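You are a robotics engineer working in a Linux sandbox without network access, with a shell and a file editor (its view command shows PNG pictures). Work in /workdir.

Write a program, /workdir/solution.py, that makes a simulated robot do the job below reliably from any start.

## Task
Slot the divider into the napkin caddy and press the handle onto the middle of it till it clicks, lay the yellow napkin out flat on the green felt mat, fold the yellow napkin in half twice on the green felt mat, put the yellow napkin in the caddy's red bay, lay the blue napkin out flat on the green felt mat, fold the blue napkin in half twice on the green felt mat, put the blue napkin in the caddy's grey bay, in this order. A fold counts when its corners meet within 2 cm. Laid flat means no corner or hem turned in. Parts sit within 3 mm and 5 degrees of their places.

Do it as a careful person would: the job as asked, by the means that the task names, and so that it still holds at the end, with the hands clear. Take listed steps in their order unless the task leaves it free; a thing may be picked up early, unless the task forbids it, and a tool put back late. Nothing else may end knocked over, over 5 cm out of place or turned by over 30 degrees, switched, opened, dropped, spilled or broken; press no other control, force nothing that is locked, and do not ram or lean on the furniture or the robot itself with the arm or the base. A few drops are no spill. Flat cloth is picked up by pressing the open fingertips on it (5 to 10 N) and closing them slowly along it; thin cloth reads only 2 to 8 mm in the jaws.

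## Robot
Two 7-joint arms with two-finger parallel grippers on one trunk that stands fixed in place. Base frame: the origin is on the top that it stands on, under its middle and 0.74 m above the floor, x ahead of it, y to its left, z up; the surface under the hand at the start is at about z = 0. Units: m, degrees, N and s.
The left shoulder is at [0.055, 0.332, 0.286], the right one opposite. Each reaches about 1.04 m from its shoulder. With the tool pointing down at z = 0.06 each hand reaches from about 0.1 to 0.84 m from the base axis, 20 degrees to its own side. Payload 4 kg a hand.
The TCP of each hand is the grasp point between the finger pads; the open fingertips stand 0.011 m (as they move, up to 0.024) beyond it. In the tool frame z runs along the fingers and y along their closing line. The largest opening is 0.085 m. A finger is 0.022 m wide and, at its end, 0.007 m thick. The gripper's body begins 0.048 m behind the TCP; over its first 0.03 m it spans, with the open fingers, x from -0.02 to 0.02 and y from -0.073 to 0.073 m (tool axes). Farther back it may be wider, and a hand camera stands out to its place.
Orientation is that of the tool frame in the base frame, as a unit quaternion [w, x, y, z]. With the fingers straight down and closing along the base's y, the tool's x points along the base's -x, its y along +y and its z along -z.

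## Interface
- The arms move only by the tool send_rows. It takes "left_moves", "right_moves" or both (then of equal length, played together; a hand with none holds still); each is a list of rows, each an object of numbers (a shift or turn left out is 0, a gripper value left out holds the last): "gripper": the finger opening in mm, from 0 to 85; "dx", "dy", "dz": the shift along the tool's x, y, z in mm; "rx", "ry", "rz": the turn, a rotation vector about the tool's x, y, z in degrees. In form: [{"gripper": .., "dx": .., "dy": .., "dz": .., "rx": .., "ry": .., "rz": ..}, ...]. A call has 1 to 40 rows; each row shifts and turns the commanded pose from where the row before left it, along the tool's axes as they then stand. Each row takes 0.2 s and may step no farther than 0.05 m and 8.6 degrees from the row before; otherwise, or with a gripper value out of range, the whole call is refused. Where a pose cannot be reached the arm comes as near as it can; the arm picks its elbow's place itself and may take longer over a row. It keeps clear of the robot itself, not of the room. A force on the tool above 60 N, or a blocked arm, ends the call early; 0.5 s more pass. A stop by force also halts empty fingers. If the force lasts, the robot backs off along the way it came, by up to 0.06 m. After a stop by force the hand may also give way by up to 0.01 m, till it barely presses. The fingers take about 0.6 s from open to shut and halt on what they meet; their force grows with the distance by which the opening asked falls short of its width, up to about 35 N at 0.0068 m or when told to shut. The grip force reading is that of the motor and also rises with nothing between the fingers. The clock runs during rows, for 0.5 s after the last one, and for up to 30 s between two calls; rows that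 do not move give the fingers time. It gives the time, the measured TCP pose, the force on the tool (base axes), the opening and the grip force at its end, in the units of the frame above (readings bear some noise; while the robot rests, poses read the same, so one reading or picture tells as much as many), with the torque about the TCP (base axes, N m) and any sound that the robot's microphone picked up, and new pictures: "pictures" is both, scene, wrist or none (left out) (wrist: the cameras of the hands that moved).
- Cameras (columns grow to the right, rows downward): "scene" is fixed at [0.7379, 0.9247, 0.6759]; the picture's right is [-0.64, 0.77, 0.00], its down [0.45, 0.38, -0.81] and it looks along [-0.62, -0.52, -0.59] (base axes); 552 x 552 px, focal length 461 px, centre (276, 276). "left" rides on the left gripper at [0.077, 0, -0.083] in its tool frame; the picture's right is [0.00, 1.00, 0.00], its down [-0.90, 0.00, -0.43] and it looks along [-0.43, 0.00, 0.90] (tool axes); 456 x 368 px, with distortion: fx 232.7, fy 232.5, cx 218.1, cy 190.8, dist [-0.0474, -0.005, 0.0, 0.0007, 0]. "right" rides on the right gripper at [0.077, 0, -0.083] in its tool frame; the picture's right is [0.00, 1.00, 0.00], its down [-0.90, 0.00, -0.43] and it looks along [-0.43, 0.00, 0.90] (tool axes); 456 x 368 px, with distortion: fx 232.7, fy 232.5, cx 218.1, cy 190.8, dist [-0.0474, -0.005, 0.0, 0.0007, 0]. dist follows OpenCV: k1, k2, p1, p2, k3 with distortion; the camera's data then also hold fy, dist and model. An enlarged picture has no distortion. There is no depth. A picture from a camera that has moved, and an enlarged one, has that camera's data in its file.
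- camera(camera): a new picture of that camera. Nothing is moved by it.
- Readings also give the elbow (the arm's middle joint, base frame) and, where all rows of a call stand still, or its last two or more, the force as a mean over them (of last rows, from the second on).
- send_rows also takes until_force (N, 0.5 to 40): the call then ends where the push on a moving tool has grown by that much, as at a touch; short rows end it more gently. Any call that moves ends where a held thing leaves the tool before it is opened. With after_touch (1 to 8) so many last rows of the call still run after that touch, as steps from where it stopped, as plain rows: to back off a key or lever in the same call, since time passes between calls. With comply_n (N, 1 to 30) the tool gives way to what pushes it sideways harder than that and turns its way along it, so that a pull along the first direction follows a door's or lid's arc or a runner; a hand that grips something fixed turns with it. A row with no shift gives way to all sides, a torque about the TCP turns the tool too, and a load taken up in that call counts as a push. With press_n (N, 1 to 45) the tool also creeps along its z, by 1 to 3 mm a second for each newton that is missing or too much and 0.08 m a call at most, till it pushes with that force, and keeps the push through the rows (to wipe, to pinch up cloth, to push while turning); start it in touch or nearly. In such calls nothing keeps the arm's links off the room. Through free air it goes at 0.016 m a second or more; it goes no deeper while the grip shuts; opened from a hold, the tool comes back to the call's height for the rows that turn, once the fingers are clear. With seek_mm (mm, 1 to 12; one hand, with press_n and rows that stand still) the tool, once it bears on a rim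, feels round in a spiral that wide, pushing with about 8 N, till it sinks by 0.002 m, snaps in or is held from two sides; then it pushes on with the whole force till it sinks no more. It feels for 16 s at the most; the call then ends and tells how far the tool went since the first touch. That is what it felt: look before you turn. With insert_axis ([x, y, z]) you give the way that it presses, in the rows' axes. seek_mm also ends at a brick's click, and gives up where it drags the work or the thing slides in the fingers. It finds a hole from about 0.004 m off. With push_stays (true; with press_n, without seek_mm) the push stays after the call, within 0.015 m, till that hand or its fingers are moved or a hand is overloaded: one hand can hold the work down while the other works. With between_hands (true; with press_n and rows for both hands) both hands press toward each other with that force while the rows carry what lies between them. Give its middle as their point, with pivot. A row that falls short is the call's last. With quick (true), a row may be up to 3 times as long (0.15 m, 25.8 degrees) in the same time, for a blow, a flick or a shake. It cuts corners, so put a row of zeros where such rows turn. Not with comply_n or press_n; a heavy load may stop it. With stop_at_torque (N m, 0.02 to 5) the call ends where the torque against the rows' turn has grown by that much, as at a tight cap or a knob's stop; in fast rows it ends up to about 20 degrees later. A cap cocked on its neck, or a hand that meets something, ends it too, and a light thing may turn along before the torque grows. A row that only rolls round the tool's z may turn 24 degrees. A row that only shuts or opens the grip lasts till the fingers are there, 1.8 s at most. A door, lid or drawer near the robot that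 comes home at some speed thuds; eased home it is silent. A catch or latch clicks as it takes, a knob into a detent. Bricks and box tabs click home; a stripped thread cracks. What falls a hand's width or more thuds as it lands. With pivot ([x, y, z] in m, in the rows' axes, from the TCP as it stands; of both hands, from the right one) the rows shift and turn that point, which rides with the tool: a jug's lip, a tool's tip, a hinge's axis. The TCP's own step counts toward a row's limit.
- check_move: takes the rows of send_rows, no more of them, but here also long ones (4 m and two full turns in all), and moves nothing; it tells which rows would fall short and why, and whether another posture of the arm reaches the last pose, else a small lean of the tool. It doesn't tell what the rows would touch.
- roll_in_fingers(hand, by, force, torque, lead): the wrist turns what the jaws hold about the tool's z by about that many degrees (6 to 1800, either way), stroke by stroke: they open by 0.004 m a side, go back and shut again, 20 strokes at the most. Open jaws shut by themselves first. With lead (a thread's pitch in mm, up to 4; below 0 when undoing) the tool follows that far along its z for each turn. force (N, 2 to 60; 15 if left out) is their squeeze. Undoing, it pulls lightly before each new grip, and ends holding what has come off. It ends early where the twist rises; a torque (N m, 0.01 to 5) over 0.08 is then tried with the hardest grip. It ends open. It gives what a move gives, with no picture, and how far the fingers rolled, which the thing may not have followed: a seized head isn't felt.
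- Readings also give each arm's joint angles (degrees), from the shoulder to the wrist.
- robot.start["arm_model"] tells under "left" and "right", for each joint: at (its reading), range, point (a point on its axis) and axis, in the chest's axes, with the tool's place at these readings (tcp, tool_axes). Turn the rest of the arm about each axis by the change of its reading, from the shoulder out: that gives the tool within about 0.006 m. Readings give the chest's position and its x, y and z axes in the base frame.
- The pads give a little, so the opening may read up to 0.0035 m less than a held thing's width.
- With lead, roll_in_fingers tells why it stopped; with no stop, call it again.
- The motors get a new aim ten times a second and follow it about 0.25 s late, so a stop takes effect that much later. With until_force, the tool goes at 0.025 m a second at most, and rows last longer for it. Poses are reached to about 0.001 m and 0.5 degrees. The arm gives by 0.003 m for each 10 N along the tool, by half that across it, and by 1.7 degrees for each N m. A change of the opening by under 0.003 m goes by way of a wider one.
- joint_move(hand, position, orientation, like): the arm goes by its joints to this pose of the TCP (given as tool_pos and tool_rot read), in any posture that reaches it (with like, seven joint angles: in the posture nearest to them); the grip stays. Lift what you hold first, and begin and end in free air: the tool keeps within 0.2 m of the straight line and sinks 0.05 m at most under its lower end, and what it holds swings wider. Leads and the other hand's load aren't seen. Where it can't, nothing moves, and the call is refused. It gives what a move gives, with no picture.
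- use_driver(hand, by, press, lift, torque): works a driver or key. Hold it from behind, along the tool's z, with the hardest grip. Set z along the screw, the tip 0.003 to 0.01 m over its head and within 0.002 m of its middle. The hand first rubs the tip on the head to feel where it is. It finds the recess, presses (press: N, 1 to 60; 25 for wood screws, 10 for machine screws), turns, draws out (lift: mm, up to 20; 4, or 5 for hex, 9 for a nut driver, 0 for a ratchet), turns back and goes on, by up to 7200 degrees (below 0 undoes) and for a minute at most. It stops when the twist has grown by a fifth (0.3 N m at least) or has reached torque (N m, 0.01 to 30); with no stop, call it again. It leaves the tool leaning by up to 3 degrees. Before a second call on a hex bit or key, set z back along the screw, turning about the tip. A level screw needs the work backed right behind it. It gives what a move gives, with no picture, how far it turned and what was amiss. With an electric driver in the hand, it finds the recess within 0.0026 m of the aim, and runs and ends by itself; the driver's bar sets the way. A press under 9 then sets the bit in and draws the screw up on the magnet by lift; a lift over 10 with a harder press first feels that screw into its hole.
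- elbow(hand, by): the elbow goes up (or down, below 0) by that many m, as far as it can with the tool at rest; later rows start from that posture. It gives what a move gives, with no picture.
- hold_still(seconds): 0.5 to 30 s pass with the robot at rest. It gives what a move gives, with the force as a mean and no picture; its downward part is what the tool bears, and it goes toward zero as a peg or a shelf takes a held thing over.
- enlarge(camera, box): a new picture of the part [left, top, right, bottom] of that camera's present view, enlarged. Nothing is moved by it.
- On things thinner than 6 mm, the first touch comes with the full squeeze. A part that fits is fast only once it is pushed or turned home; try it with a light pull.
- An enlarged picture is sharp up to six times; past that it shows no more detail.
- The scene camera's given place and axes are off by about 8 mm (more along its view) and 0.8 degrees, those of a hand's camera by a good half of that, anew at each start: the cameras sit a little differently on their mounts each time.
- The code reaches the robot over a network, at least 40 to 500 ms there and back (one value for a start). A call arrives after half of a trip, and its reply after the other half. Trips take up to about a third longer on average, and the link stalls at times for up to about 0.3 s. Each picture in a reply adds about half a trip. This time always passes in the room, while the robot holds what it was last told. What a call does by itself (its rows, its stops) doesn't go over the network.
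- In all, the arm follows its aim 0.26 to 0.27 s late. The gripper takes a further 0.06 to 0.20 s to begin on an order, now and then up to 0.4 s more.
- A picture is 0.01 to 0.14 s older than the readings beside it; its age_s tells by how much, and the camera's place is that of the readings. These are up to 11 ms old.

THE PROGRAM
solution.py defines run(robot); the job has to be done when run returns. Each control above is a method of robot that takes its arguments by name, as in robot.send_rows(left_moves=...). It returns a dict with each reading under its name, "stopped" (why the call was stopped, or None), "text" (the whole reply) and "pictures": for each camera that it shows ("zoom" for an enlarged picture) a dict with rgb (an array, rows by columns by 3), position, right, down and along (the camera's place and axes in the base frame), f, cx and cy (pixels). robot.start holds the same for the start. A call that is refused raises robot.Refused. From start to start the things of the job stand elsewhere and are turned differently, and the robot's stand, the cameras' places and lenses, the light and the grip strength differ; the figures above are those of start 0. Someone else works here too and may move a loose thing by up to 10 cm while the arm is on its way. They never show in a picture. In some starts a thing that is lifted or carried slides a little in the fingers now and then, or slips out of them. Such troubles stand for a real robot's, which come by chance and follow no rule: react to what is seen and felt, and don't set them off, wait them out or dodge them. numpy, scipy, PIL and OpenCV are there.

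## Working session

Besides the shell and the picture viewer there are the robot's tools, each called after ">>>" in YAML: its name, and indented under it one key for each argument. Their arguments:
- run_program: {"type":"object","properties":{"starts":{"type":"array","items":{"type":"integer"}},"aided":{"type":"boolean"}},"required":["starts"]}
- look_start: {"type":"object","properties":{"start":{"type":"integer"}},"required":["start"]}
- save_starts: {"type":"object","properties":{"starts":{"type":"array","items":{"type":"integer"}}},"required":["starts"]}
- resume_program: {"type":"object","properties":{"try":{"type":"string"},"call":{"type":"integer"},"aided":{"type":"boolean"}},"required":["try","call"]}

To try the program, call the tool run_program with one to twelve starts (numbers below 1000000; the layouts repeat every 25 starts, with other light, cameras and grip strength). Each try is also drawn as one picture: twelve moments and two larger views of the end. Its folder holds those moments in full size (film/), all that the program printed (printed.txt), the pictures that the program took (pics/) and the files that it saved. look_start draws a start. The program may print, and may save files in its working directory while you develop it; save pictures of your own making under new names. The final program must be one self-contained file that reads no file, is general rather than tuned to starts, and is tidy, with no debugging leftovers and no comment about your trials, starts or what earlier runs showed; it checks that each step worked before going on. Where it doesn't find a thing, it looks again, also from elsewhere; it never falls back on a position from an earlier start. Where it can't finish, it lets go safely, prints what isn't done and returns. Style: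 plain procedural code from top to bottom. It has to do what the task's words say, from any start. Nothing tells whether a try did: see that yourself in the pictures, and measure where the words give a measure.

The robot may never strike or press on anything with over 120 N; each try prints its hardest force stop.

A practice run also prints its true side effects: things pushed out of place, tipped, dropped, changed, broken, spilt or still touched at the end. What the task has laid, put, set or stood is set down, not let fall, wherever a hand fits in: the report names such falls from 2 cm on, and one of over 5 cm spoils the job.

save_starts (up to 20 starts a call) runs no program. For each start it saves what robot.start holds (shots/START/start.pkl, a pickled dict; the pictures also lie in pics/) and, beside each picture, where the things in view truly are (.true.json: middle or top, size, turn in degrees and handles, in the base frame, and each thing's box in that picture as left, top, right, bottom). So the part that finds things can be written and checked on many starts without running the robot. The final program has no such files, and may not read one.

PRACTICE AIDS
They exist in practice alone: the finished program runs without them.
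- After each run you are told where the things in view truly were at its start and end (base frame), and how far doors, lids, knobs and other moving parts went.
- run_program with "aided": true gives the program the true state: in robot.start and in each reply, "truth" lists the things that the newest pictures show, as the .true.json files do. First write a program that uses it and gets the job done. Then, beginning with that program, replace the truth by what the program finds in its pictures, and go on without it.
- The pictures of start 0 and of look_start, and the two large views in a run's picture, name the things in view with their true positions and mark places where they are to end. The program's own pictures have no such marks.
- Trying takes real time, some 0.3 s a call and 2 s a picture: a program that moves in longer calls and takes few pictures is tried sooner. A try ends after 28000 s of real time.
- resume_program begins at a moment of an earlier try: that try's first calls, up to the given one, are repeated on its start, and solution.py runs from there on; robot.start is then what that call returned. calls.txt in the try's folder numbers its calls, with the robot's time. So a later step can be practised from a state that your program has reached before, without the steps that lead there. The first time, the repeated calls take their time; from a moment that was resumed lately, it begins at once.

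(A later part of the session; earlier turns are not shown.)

```bash
cd /workdir; wc -l src/*.py; cat src/70_fold.py
```

```text
   407 src/10_core.py
   255 src/20_vision.py
   132 src/30_survey.py
   334 src/40_caddy.py
   117 src/50_cloth.py
   293 src/60_spread.py
   207 src/70_fold.py
    96 src/80_run.py
   111 src/90_dev.py
   121 src/xlib.py
  2073 total
# ---------------------------------------------------------------- folding

# How a napkin that hangs by its middle line is laid down: the fingertips' way from where its hems end up, and their height.
FOLDING_ARC = [(-0.06, 0.125), (0, 0.107), (0.05, 0.082), (0.09, 0.045), (0.116, 0.014), (0.14, 0.014), (0.14, 0.07)]
# How a folded napkin is drawn into its bay and left: the fingertips' way from the bay's middle, their height, and the fingers' pitch.
STOWING_ARC = [(-0.125, 0.2, 0), (-0.125, 0.13, 0), (-0.05, 0.1, 10), (0.014, 0.055, 20), (0.029, 0.018, 20), (0.036, 0.05, 12), (0.036, 0.12, 0)]
# How far a folded napkin has to jut out over the table's edge for a finger to get under it, and how far that finger keeps from the edge.
OVERHANG, CLAMP_GAP = 0.027, 0.004
# A folded napkin is carried this far off its middle, toward its four loose corners, so that they flop over less.
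OFF_MIDDLE = 0.008


def planned(*request):
    cost, ways = fit_ways(*request)
    dev_log("plan", sys._getframe(1).f_code.co_name, cost, *[np.round(np.array(w)[[0, -1], 3:]).astype(int).tolist() for w in (ways or {}).values()])  # DEV
    if cost > 100:
        raise Setback("the napkin or its place is out of reach")
    return ways


def rectangle_of(napkin, course):
    """The middle, heading and half sizes (along and across that heading) of the rectangle that fits the outline."""
    line = napkin["outline"][::2]
    middle, _, angle = cv2.minAreaRect((line * 1000).astype(np.float32))
    middle, course = np.array(middle) / 1000, course + wrap(angle - course, 90)

    def misses(x):
        return (np.abs((line - x[:2]) @ turn("z", 500 * x[2])[:2, :2]) - x[3:]).max(1)

    half = np.abs((line - middle) @ turn("z", course)[:2, :2]).max(0)
    x = least_squares(misses, np.r_[middle, course / 500, half], loss="soft_l1", f_scale=0.002).x
    return x[:2], 500 * x[2], x[3:]


def lies_folded(napkin, folds, course):
    """Whether the napkin is folded so many times, edge on edge. Its loose corners lie ahead and to the left, looking along course."""
    middle, course, half = rectangle_of(napkin, course)
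    axes = turn("z", course)[:2, :2].T
    corners = middle + (half * [[1, 1], [-1, 1], [-1, -1], [1, -1]]) @ axes
    gap = np.linalg.norm(np.linspace(corners, np.roll(corners, -1, 0), 12).reshape(-1, 1, 2) - napkin["outline"], axis=2).min(1).max()
    if folds == 1:
        dev_log("NOTE", "rect", *(2000 * half).round().astype(int), "g%d" % (1000 * gap))  # DEV
        return gap < 0.016 and np.all(np.abs(2 * half - (SIDE - 0.004, SIDE / 2 - 0.005)) < (0.012, 0.0065))
    # The stripes tell how far the top layer's corner lies back from those under it.
    insets = np.arange(0.022, 0.07, CELL)
    paleness = value_at(napkin, "paleness", corners[0] - np.stack(np.meshgrid(insets, insets), -1) @ axes)
    back = np.hypot(*[insets[ndimage.gaussian_filter1d(paleness.mean(axis), 2).argmax()] - FIRST_STRIPE for axis in (0, 1)])
    dev_log("NOTE", "rect", *(2000 * half).round().astype(int), "g%d" % (1000 * gap), "b%d" % (1000 * back))  # DEV
    return gap < 0.0092 and back < 0.0175 and np.abs(2 * half - SIDE / 2 + 0.001).max() < 0.0065


def first_fold(square):
    """Lift the flat napkin by its middle line and lay it down doubled, so that one end juts out over the table's edge."""
    # The upper layer runs ahead a little as it is laid, most at the far end, so the fold is set off toward it.
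    middle, line = square.mean(0) - (0.002, 0), 89.3 + wrap(heading(square[1] - square[0]), 90)
    hem = np.array([STATE["front"] + OVERHANG - 0.003 - SIDE / 2, STATE["mat"][0][1] - 0.032])
    places = [(middle, z, line, 0) for z in (MAT_TOP, 0.07, 0.15)] + [((middle + hem) / 2 + (0, 0.025), 0.155, 45, 12)]
    places += [(hem - (0, ahead), z, 0, np.interp(ahead, (0, 0.1), (25, 0))) for ahead, z in FOLDING_ARC]
    wanted = {hand: [stance(xy + sign * (SIDE / 2 - (0.021 if i else 0.019)) * toward(yaw), z, yaw, (0, lean))
                     for i, (xy, z, yaw, lean) in enumerate(places)] for hand, sign in zip(HANDS, (1, -1))}
    ways = planned(wanted, [(0, 15, 0), (5, 15, 10)] + [(10, 20, 20)] * 5 + [(8, 20, 15), (5, 20, 10), (8, 20, 10), (8, 20, 15)])
    pinch(ways, 50)
    move(stages(ways, 1, 5), step=0.02, settle=4)
    check_hold(HANDS)
    move(stages(ways, 5, -2), step=0.015)
    check_hold(HANDS)
    let_go(stages(ways, -2))
    return hem - (0, 0.066)


def by_lower_tip(xy, z, pitch, mm):
    """The stance of a hand that is pitched toward -x and open by so many mm, with its lower fingertip at a given place."""
    lower = stance(xy, z, 90, (-pitch, 0))
    return drawn_back(lower - np.r_[pose_of(lower)[1][:, 1], 0, 0, 0] * mm / 2000, -0.013 * (mm / 85) ** 2)


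def lift_from_edge(y, lift, flips=(0, 180)):
    """Reach under the part that juts out, so as to take all its layers as they lie, and lift it through these places (x, z, pitch)."""
    wanted = [by_lower_tip((STATE["front"] + x, y), z, pitch, mm) for x, z, pitch, mm in (
        (0.055, 0.05, 40, 80), (0.05, -0.04, 45, 80), (CLAMP_GAP, -0.04, 50, 80), (CLAMP_GAP, 0.005, 50, 80), (CLAMP_GAP, 0.007, 45, 0))]
    wanted += [by_lower_tip((x, y), z, pitch, 0) for x, z, pitch in lift]
    ways = planned({"left": wanted}, [(0, 0, 0)] * 5 + [(0, 5, 5)] * len(lift), flips)
    travel({"left": ways["left"][0], "right": REST["right"]}, grip=80, settle=0)
    move(stages(ways, 1, 4), step=0.012)
    move(stages(ways, 4, 5), step=0.005, grip=(80, 0), settle=3)
    dev_log("NOTE", "W", opening("left")); dev_snap("shut", [STATE["front"], y, 0], 0.09)  # DEV
    check_hold(ways)
    move(stages(ways, 5), step=0.018, settle=4)
    check_hold(ways)


def front_end(colour, expected):
    """The middle of the napkin's end that lies toward the table's edge, as the scene camera sees it past the hand."""
    napkin = napkin_in(close_up("scene", square_round(expected - (0.03, 0), 0.11, 0)), colour, expected, 0.15, MAT_TOP + 0.003,
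                       square_round(expected - (0.03, 0), 0.095, 0))
    dev_napkin("half", napkin, colour, tips=[]); dev_truth(colour + " napkin", "HALF")  # DEV
    if napkin is not None:
        line = napkin["outline"]
        x = np.percentile(line[np.abs(line[:, 1] - expected[1]) < 0.05, 0], 80)
        sides = line[np.abs(line[:, 0] - x + 0.025) < 0.01, 1]
        seen = np.array([x, (sides.max(initial=-1) + sides.min(initial=1)) / 2])
        dev_log("NOTE", "end", *(1000 * (seen - expected)).astype(int), int(1000 * np.ptp(sides)))  # DEV
        if np.linalg.norm(seen - expected) < 0.035:
            return seen
    return expected


def second_fold(colour, napkin):
    """Lift the doubled napkin by the end that juts out, lay its other half on the mat, and bring the held end back over it."""
    def ways_along(arc, slacks):
        wanted = [by_lower_tip(end - (back, 0), z, pitch, mm) + (0, 0, 0, twist, 0, 0) for back, z, pitch, mm, twist in arc]
        return planned({"left": wanted}, slacks, [180 * (present("left")[3] < 0)])

    middle, _, half = rectangle_of(napkin, 0)
    end, front = np.array([STATE["mat"][0][0] + 0.163, middle[1]]), STATE["front"]
    depth = middle[0] - half[0] + SIDE + 0.003 - front - CLAMP_GAP
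    hang = SIDE - depth
    dev_log("NOTE", "depth", int(1000 * depth))  # DEV
    lift_from_edge(middle[1], [(front + 0.02, 0.06, 45), (front + 0.02, 0.16, 30)])
    # The loose end is lowered past the table's edge and drawn up over it, so that its two layers land flat and together.
    edge = end[0] - front
    arc = [(edge - 0.03, hang + 0.025, 0, 0, 0), (edge - 0.035, hang - 0.06, 0, 0, 20), (edge + 0.03, hang - 0.062, 8, 0, 20),
           (edge + 0.11, hang - 0.093, 18, 0, 10), (0.164, hang - 0.118, 25, 0, 0)]
    ways = ways_along(arc, [(0, 5, 5)] * 5)
    move(stages(ways, 0, 1), step=0.025, settle=4)
    move(stages(ways, 1), step=0.015)
    check_hold(ways)
    end = front_end(colour, end + 0.005) + (-0.006, 0.0045)
    arc = [(0.145, 0.1, 25, 0, 0), (0.085, 0.085, 30, 0, 0), (depth + 0.012, 0.04, 40, 0, 0), (depth, 0.016, 45, 0, 0),
           (depth, 0.016, 45, 24, 0), (-0.02, 0.015, 45, 24, 0), (-0.03, 0.06, 45, 24, 0)]
    ways = ways_along(arc, [(0, 5, 5)] * 3 + [(0, 0, 0)] * 4)
    move(stages(ways, 0, 4), step=0.015)
    check_hold(ways)
    move(stages(ways, 4, 5), step=0.005, grip=(0, 24))
    move(stages(ways, 5), step=0.015, settle=0)
    return end - (0.066, 0)


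# ---------------------------------------------------------------- stowing

def push_to_edge(colour, napkin):
    """Push the folded napkin by its fold till its open end juts out over the table's edge. Gives the middle of that end."""
    middle, course, half = rectangle_of(napkin, 0)
    goal = np.array([STATE["front"] + OVERHANG + 0.008, middle[1]])
    start, end = middle - (half[0] + 0.01) * toward(course), goal - (2 * half[0], 0)
    stops = ((start, MAT_TOP, course), (start, 0.06, course), (end, MAT_TOP, 0))
    way = planned({"left": [stance(xy, z, yaw, -20 * toward(yaw)) for xy, z, yaw in stops]}, [(0, 5, 0)] * 3)["left"]
    touch_down({"left": way}, 70, 4)
    move({"left": [present("left", way[0][3]) + way[2] - way[0]]}, step=0.007, press_n=4)
    dev_log("NOTE", "ov", *dev_overhang(colour))  # DEV
    for least, less in ((0.004, 0), (0.009, 0.003)):
        short = (goal - front_end(colour, goal - (0.01, 0)))[0]
        if short < least:
            break
        shift(["left"], (min(short, 0.02) - less, 0, 0), step=0.005, press_n=4)
    dev_snap("pushed", np.r_[STATE["front"] - 0.03, middle[1], 0.0], 0.1)  # DEV
    move({"left": [present("left") + np.r_[-back, 0, up, 0, 0, 0] for back, up in ((0.005, 0.003), (0.03, 0.006), (0.03, 0.06))]}, step=0.015)
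    dev_log("NOTE", "PU", dev_pairs(colour)[-1], "ov", *dev_overhang(colour))  # DEV
    return front_end(colour, goal)


def bay_of(colour):
    """The middle of a napkin's bay, and the way along the divider that leads away from the robot."""
    middle, axes = STATE["caddy"]
    return middle[:2] + (1 if colour == "yellow" else -1) * BAY_MIDDLE * axes[:2, 0], np.sign(axes[1, 1]) * axes[:2, 1]


def plan_stowing(colour, flips):
    bay, out = bay_of(colour)
    yaw = heading(out) + 90
    return planned({"left": [stance(bay + s * out + OFF_MIDDLE * toward(yaw), z, yaw, -pitch * out) for s, z, pitch in STOWING_ARC]},
                   [(5, 10, 16)] * 3 + [(0, 6, 10)] * 4, flips)


def stow(colour, napkin):
    """Lift the folded napkin by its open end, draw it in over the caddy's rim and lay it on the bay's floor, the same side up."""
    above = plan_stowing(colour, (0, 180))["left"][0]
    flips = [180 * (abs(wrap(above[3])) < 90)]
    lift = [(STATE["front"] - back, z, pitch) for back, z, pitch in ((0.015, 0.05, 40), (0.06, 0.1, 15), (0.09, 0.13, 0), (0.1, 0.19, 0))]
    lift_from_edge(push_to_edge(colour, napkin)[1] + OFF_MIDDLE, lift, flips)
    travel({"left": above}, step=0.025, settle=4)
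    dev_snap("hang", present("left")[:3] - 0.07 * UP, 0.13); dev_log("NOTE", "H", dev_pairs(colour)[-1], opening("left")); dev_mark("hang")  # DEV
    check_hold(["left"])
    refind_caddy([close_up("scene", corners_of(STATE["caddy"], CADDY_HALF + 0.03)), snapshot("left")])
    ways = plan_stowing(colour, flips)
    move(stages(ways, 0, -2), step=0.015)
    dev_snap("laid", np.r_[bay_of(colour)[0], 0.02], 0.12); dev_log("NOTE", "L", dev_pairs(colour)[-1])  # DEV
    check_hold(ways)
    let_go(stages(ways, -2))


def look_into_bay(colour):
    """What lies of the napkin on its bay's floor, or None."""
    bay = bay_of(colour)[0]
    floor = corners_of((np.r_[bay, FLOOR], STATE["caddy"][1]), np.array([BAY_HALF - 0.002, BAY_HALF - 0.002, 0]))
    look_down("left", bay, 0.32)
    return napkin_in(close_up("left", square_round(bay, 0.1, FLOOR)), colour, bay, 0.2, FLOOR + 0.004, floor)


def fetch_back(napkin):
    """Take a napkin that lies untidily in its bay out again. Gives its middle and the way it trails."""
    cost, act = min((plan_trail("left", {"grasp": napkin["middle"], "inward": toward(yaw)}) for yaw in (0, -90, 180)), key=lambda plan: plan[0])
    if cost > 100:
        raise Setback("the napkin in the bay is out of reach")
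    return act()
```

```bash
cd /workdir; cat src/80_run.py; cat src/90_dev.py; cat exp/r2.py; cat exp/all.py; cat tools/b.sh
```

```text
# ---------------------------------------------------------------- the job

def clear_hands():
    """Set down over the table what the hands hold, let go of it, lift them, and untwist an arm that has strayed from its posture."""
    holding = [hand for hand in HANDS if STATE["grip"][hand] == 0 and opening(hand) > 0.0005]
    back = max([0] + [present(hand)[0] - STATE["mat"][0][0] - 0.1 for hand in holding if present(hand)[2] > 0.05])
    if back > 0 and STATE["fitted"] == 2:
        play({hand: track_through([present(hand), present(hand) - [back, 0, 0, 0, 0, 0]]) for hand in HANDS}, step=0.02)
    if holding:
        play({hand: track_through([present(hand), at_height(present(hand), min(0.015, present(hand)[2]))]) for hand in holding},
             step=0.005, until_force=6)
    for hand in HANDS:
        if STATE["grip"][hand] == 0:
            set_grip([hand], min(85, 1000 * opening(hand) + 25))
    play({hand: track_through([present(hand), at_height(present(hand), max(0.16, present(hand)[2]))]) for hand in HANDS}, step=0.02)
    for hand, sign in zip(HANDS, (-1, 1)):
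        angles, (pos, rot) = STATE["reply"][hand + "_joint angles"], pose_of(REST[hand])
        if angles[1] < -5 or abs(angles[2]) > 75:
            like = np.insert(joints_at(hand, (pos, rot)), 2, 0) * [sign, 1, sign, 1, sign, 1, sign]
            STATE["reply"] = STATE["robot"].joint_move(hand=hand, position=pos.tolist(), like=like.tolist(),
                                                       orientation=np.roll(Rotation.from_matrix(rot).as_quat(), 1).tolist())
            STATE["aim"][hand] = measured(hand)


def attempt(step, *arguments):
    """What a step gives, or None if it meets a setback; then the hands let go."""
    try:
        return step(*arguments)
    except (Setback, STATE["robot"].Refused) as setback:
        dev_error()  # DEV
        print("Setback:", setback)
    for _ in range(3):
        try:
            clear_hands()
            break
        except (Setback, STATE["robot"].Refused) as setback:
            dev_error()  # DEV
            print("Setback while letting go:", setback)
    return None


def succeeds(step, *arguments):
    """Try a step a few times, each time from a new look."""
    return any(attempt(lambda: step(*arguments) or True) for _ in range(5))


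def advance(colour, memory):
    """Look at a napkin and do what comes next for it. Gives True once it lies folded in its bay."""
    DEV["colour"] = colour  # DEV
    if memory["stage"] == 3:
        napkin = look_into_bay(colour)
        dev_bay(colour, napkin)  # DEV
        if napkin is not None and lies_folded(napkin, 2, 90):
            return True
        memory["near"], memory["trailed"] = (None, None) if napkin is None else fetch_back(napkin)
        memory.update(stage=2, slides=0)
    near, memory["near"] = memory["near"], None
    napkin = look_at_napkin(colour, near)
    memory["near"] = napkin["middle"]
    dev_look(colour, napkin, memory)  # DEV
    if memory["stage"] >= 2 and lies_folded(napkin, 2, 0):
        memory["stage"] = 3
        stow(colour, napkin)
    elif memory["stage"] >= 1 and lies_folded(napkin, 1, 0) and napkin["outline"][:, 0].max() > STATE["front"] + 0.01:
        memory["stage"] = 2
        memory["near"] = second_fold(colour, napkin)
    else:
        memory["stage"] = 0
        square = flatten_once(napkin, memory)
        if square is not None:
            memory["stage"] = 1
            memory["near"] = first_fold(square)
    return False


def fold_and_stow(colour):
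    memory = {"stage": 0, "near": None, "trailed": None, "tried": [], "slides": 0, "lifts": 0}
    memory = STATE.setdefault("memory " + colour, memory)  # DEV
    return any(attempt(advance, colour, memory) for _ in range(80))


def run(robot):
    begin(robot)
    steps = [("find the mat and the caddy", succeeds, survey), ("slot in the divider", succeeds, slot_divider),
             ("press on the handle", succeeds, press_handle)]
    steps += [(f"lay out, fold and stow the {colour} napkin", fold_and_stow, colour) for colour in NAPKINS]
    for i, (_, do, what) in enumerate(steps):
        if not do(what):
            print("Not done:", "; ".join(name for name, _, _ in steps[i:]))
            break
        dev_mark("step%d" % i)  # DEV
    else:
        print("The caddy is assembled and both napkins lie folded in their bays.")
    attempt(travel, REST)


# ---------------------------------------------------------------- DEV
import pickle, os, time, traceback, sys
np.set_printoptions(precision=4, suppress=True, linewidth=220)
DEV = {"n": 0, "calls": 0, "truth": {}, "t0": time.time()}
def dev_log(*a):
    if DEV.get("offline"):
        if DEV["offline"] > 1: print(*a)
        return
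    with open("log.txt", "a") as f: print("[%d %.0fs]" % (DEV["calls"], STATE["reply"]["t"]), *[round(float(x), 4) if isinstance(x, (float, np.floating)) else x for x in a], file=f)
def dev_view(view):
    DEV["n"] += 1
    view["id"] = "%03d_%s_%s" % (DEV["calls"], view["camera"], sys._getframe(2).f_code.co_name)
    view["truth"] = dict(DEV["truth"]); view["mat"] = STATE.get("mat"); view["caddy"] = STATE.get("caddy")
    os.makedirs("v", exist_ok=True)
    pickle.dump(view, open("v/%s.pkl" % view["id"], "wb"))
def dev_img(name, rgb):
    if DEV.get("offline"): DEV["img"] = rgb; return
    os.makedirs("d", exist_ok=True)
    cv2.imwrite("d/%03d_%s.png" % (DEV["calls"], name), np.clip(rgb, 0, 255).astype(np.uint8)[:, :, ::-1])
def dev_snap(name, p, half=0.2, camera="scene"):
    p = np.r_[p, 0][:3]
    v = close_up(camera, [p + half * np.array(d) for d in np.r_[np.eye(3), -np.eye(3)]])
    im = v["rgb"].copy()
    for n, t in DEV["truth"].items():
        if n.endswith("napkin"):
            for i, u in enumerate(project(v, t["own_corners"]).astype(int)):
                cv2.circle(im, tuple(map(int, u)), 3, (255, 0, 0), 1); cv2.putText(im, str(i), (int(u[0]) + 4, int(u[1]) - 4), 0, 0.45, (255, 0, 0))
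    dev_img(name, im)
def dev_truth(name, tag=""):
    t = DEV["truth"].get(name)
    if t:
        dev_log("TRUTH", tag, name, *[t[k] for k in ("own_corners", "lies_open", "top_z", "centre", "yaw", "tilt") if k in t])
    return t
def dev_mark(tag):
    dev_log("MARK", tag, "real", round(time.time() - DEV["t0"]))
    pickle.dump({k: v for k, v in STATE.items() if k != "robot"}, open("state_%03d.pkl" % DEV["calls"], "wb"))
class DevRobot:
    def __init__(self, robot):
        self.r = robot; self.start = robot.start; self.Refused = robot.Refused
        DEV["truth"].update({t["name"]: t for t in robot.start.get("truth", [])})
    def __getattr__(self, name):
        def call(**kw):
            r = getattr(self.r, name)(**kw); DEV["calls"] += 1
            DEV["truth"].update({t["name"]: t for t in r.get("truth", [])})
            if "t" in r:
                hs = [h for h in HANDS if h + "_moves" in kw or kw.get("hand") == h]
                st = [f.name for f in traceback.extract_stack()[:-1] if f.filename.endswith("solution.py") and f.name not in ("send", "play", "run")]
                extra = {k: r[k] for k in r if not k.startswith(("left_", "right_", "chest", "stopped")) and "allow" not in k and k not in ("text", "t", "truth", "pictures")}
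                with open("calls.log", "a") as f:
                    print(DEV["calls"], r["t"], ">".join(st[-3:]), [len(v) for k, v in kw.items() if k.endswith("moves")][:1], {k: v for k, v in kw.items() if not k.endswith("moves")} or "",
                          *["%s %s w%.1f F%s j%d/%d" % (h[0].upper(), ",".join("%.1f" % (1000 * x) for x in r[h + "_tool_pos"]), ",".join("%.1f" % x for x in r[h + "_contact_force"]) and 1000 * r[h + "_grip_width"], ",".join("%.1f" % x for x in r[h + "_contact_force"]), r[h + "_joint angles"][1], r[h + "_joint angles"][2]) for h in hs], (r["stopped"] or "")[:110], extra or "", file=f)
            return r
        return call
def dev_resume(robot):
    """Restore the state that was saved at the moment this run resumes from."""
    import glob
    if robot.start.get("t", 1) == 0: return False
    for f in sorted(glob.glob("/workdir/runs/*/state_*.pkl"), reverse=True):
        s = pickle.load(open(f, "rb"))
        if -0.3 < robot.start["t"] - s["reply"]["t"] < 6 and all(np.allclose(s["reply"][h + "_joint angles"], robot.start[h + "_joint angles"], atol=0.8) for h in HANDS):
            STATE.update(s); STATE.setdefault("front", s["mat"][0][0] + 0.223); STATE.update(robot=robot, reply=robot.start); DEV["calls"] = int(f[-7:-4]); dev_log("RESUMED", f); return True
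    raise SystemExit("no state %s" % {k: v for k, v in robot.start.items() if k == "t" or "joint" in k})
def dev_napkin(name, nap, colour, picks=(), tips=None, truth=None):
    im = np.clip(nap["rgb"] * 1.4, 0, 255).astype(np.uint8).copy()
    px = lambda p: tuple(int(v) for v in cell_of(nap, np.asarray(p)[:2]))
    for p in nap["outline"][::4]: im[px(p)[::-1]] = (255, 255, 255)
    for t in tips if tips is not None else tips_of(nap):
        cv2.circle(im, px(t["at"]), 2, (0, 255, 255), 1)
        cv2.putText(im, "%d" % (100 * t["score"] if "score" in t else t["angle"]), px(t["at"] - 0.018 * t["inward"] + [-0.008, 0.004]), 0, 0.38, (0, 255, 255))
    t = (truth or DEV["truth"]).get(colour + " napkin")
    for i, c in enumerate(t["own_corners"] if t else []):
        cv2.circle(im, px(c), 4, (255, 0, 0), 1); cv2.putText(im, str(i), px(np.array(c) + [0.005, -0.003, 0]), 0, 0.45, (255, 0, 0))
    for p in picks: cv2.drawMarker(im, px(p), (255, 0, 255), cv2.MARKER_TILTED_CROSS, 8, 2)
    c = np.clip(cell_of(nap, (nap["outline"].min(0) + nap["outline"].max(0)) / 2), 200, max(200, len(im) - 200))
    dev_img(name, im[c[1] - 200:c[1] + 200, c[0] - 200:c[0] + 200])
def dev_tips(tag, hands=HANDS, half=0.05):
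    for h in hands:
        p, r = measured(h); dev_snap(tag + h[0], p + 0.024 * r[:, 2] + 0.015 * r[:, 0], half, h)
def dev_fit(name, views, pose, share):
    dev_log("fit", name, pose[0], round(heading(pose[1][:, 0]), 2), "tilt", round(np.degrees(pose[1][2, 0]), 2), round(share, 2))
    for j, v in enumerate(views):
        im = np.clip(v["rgb"] * 1.3, 0, 255).astype(np.uint8)
        for (i, w, line, sights, count), miss in zip(*DEV["seen"]):
            if w is v:
                a, b = project(v, pose[0] + line @ pose[1].T)
                for u in (a, b): cv2.circle(im, tuple(int(round(x)) for x in u), 2, (0, 128, 255), 1)
                for u, m in zip(project(v, v["pos"] + sights @ v["axes"]), miss):
                    cv2.circle(im, tuple(int(round(x)) for x in u), 1, (0, 255, 0) if abs(m) < 1.2 else (255, 0, 255), -1)
        dev_img("fit%s%d" % (name, j), im)
def dev_error():
    e = sys.exc_info()
    dev_log("ERROR", repr(e[1]), " > ".join("%s:%d" % (f.name, f.lineno) for f in traceback.extract_tb(e[2])[-5:]))
def dev_pairs(colour):
    if colour + " napkin" not in DEV["truth"]: return [0] * 6
    c = np.array(dev_truth(colour + " napkin")["own_corners"]); return sorted(int(1000 * np.linalg.norm(c[i] - c[j])) for i in range(4) for j in range(i))
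def dev_look(colour, napkin, memory):
    p = dev_pairs(colour); dev_mark("look")
    if memory["stage"]:
        dev_log("NOTE", "F%d@%d" % (memory["stage"], DEV["calls"]), *(p[:2] if memory["stage"] == 1 else p[-1:])); dev_napkin("fold%d" % memory["stage"], napkin, colour, tips=[])
    if STATE["reply"]["t"] > DEV.get("until", 1e9) + 100 * bool(memory["stage"]): raise TimeoutError
def dev_bay(colour, napkin):
    if napkin is not None: dev_napkin("bay", napkin, colour, tips=[])
    dev_log("NOTE", "BAY", dev_pairs(colour)[-1]); dev_mark("look")
job = run
def dev_overhang(colour):
    if colour + " napkin" not in DEV["truth"]: return []
    snapshot("scene"); return (1000 * (np.array(DEV["truth"][colour + " napkin"]["own_corners"])[:, 0] - STATE["front"])).astype(int)
def dev_corners(tag):
    if DEV["colour"] + " napkin" not in DEV["truth"]: return
    dev_snap("lay" + tag, [STATE["front"] - 0.03, STATE["mat"][0][1] - 0.09, 0], 0.1); c = np.array(DEV["truth"][DEV["colour"] + " napkin"]["own_corners"])
    dev_log("NOTE", tag, *["%d:%d,%d" % (i, *(1000 * (p[:2] - [STATE["front"], STATE["mat"][0][1] - 0.032]))) for i, p in enumerate(c)])
def run(robot):
    robot=DevRobot(robot);DEV['until']=470;begin(robot)
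    try:
        succeeds(survey);t=DEV['truth']['caddy handle'];c=t['centre'];g=bay_of('blue')[0]
        try:
            w=fit_ways({'left':[stance(c,z,t['yaw']) for z in (0.12,0.01,0.12)]+[stance(g,z,t['yaw']) for z in (0.12,0.052,0.13)]},[(0,10,0)]*6)[1]
            travel({'left':w['left'][0]},grip=45,settle=0);move(stages(w,1,2),step=0.025);set_grip(['left'],0);move(stages(w,2,5));let_go(stages(w,5),45)
        except Exception: dev_error();clear_hands()
        STATE['fitted']=2;note_caddy(STATE['caddy'])
        for colour in NAPKINS: fold_and_stow(colour);DEV['until']-=150*(STATE['reply']['t']>300)
    except Exception: dev_error()
def run(robot):
    robot=DevRobot(robot);DEV['until']=950
    try: job(robot)
    except Exception: dev_error()
cd /workdir; (echo "import glob; VAR=max(int(f.split('/')[-1][:3]) for f in glob.glob('/workdir/runs/*') if glob.glob(f+'/film.png'))-$(ls runs | tail -n 1 | cut -c1-3 | sed 's/^0*//')"; cat exp/common.py exp/$1.py) > /tmp/main.py; python3 tools/build.py dev /tmp/main.py; rm -f view/a.png; date +%T
```

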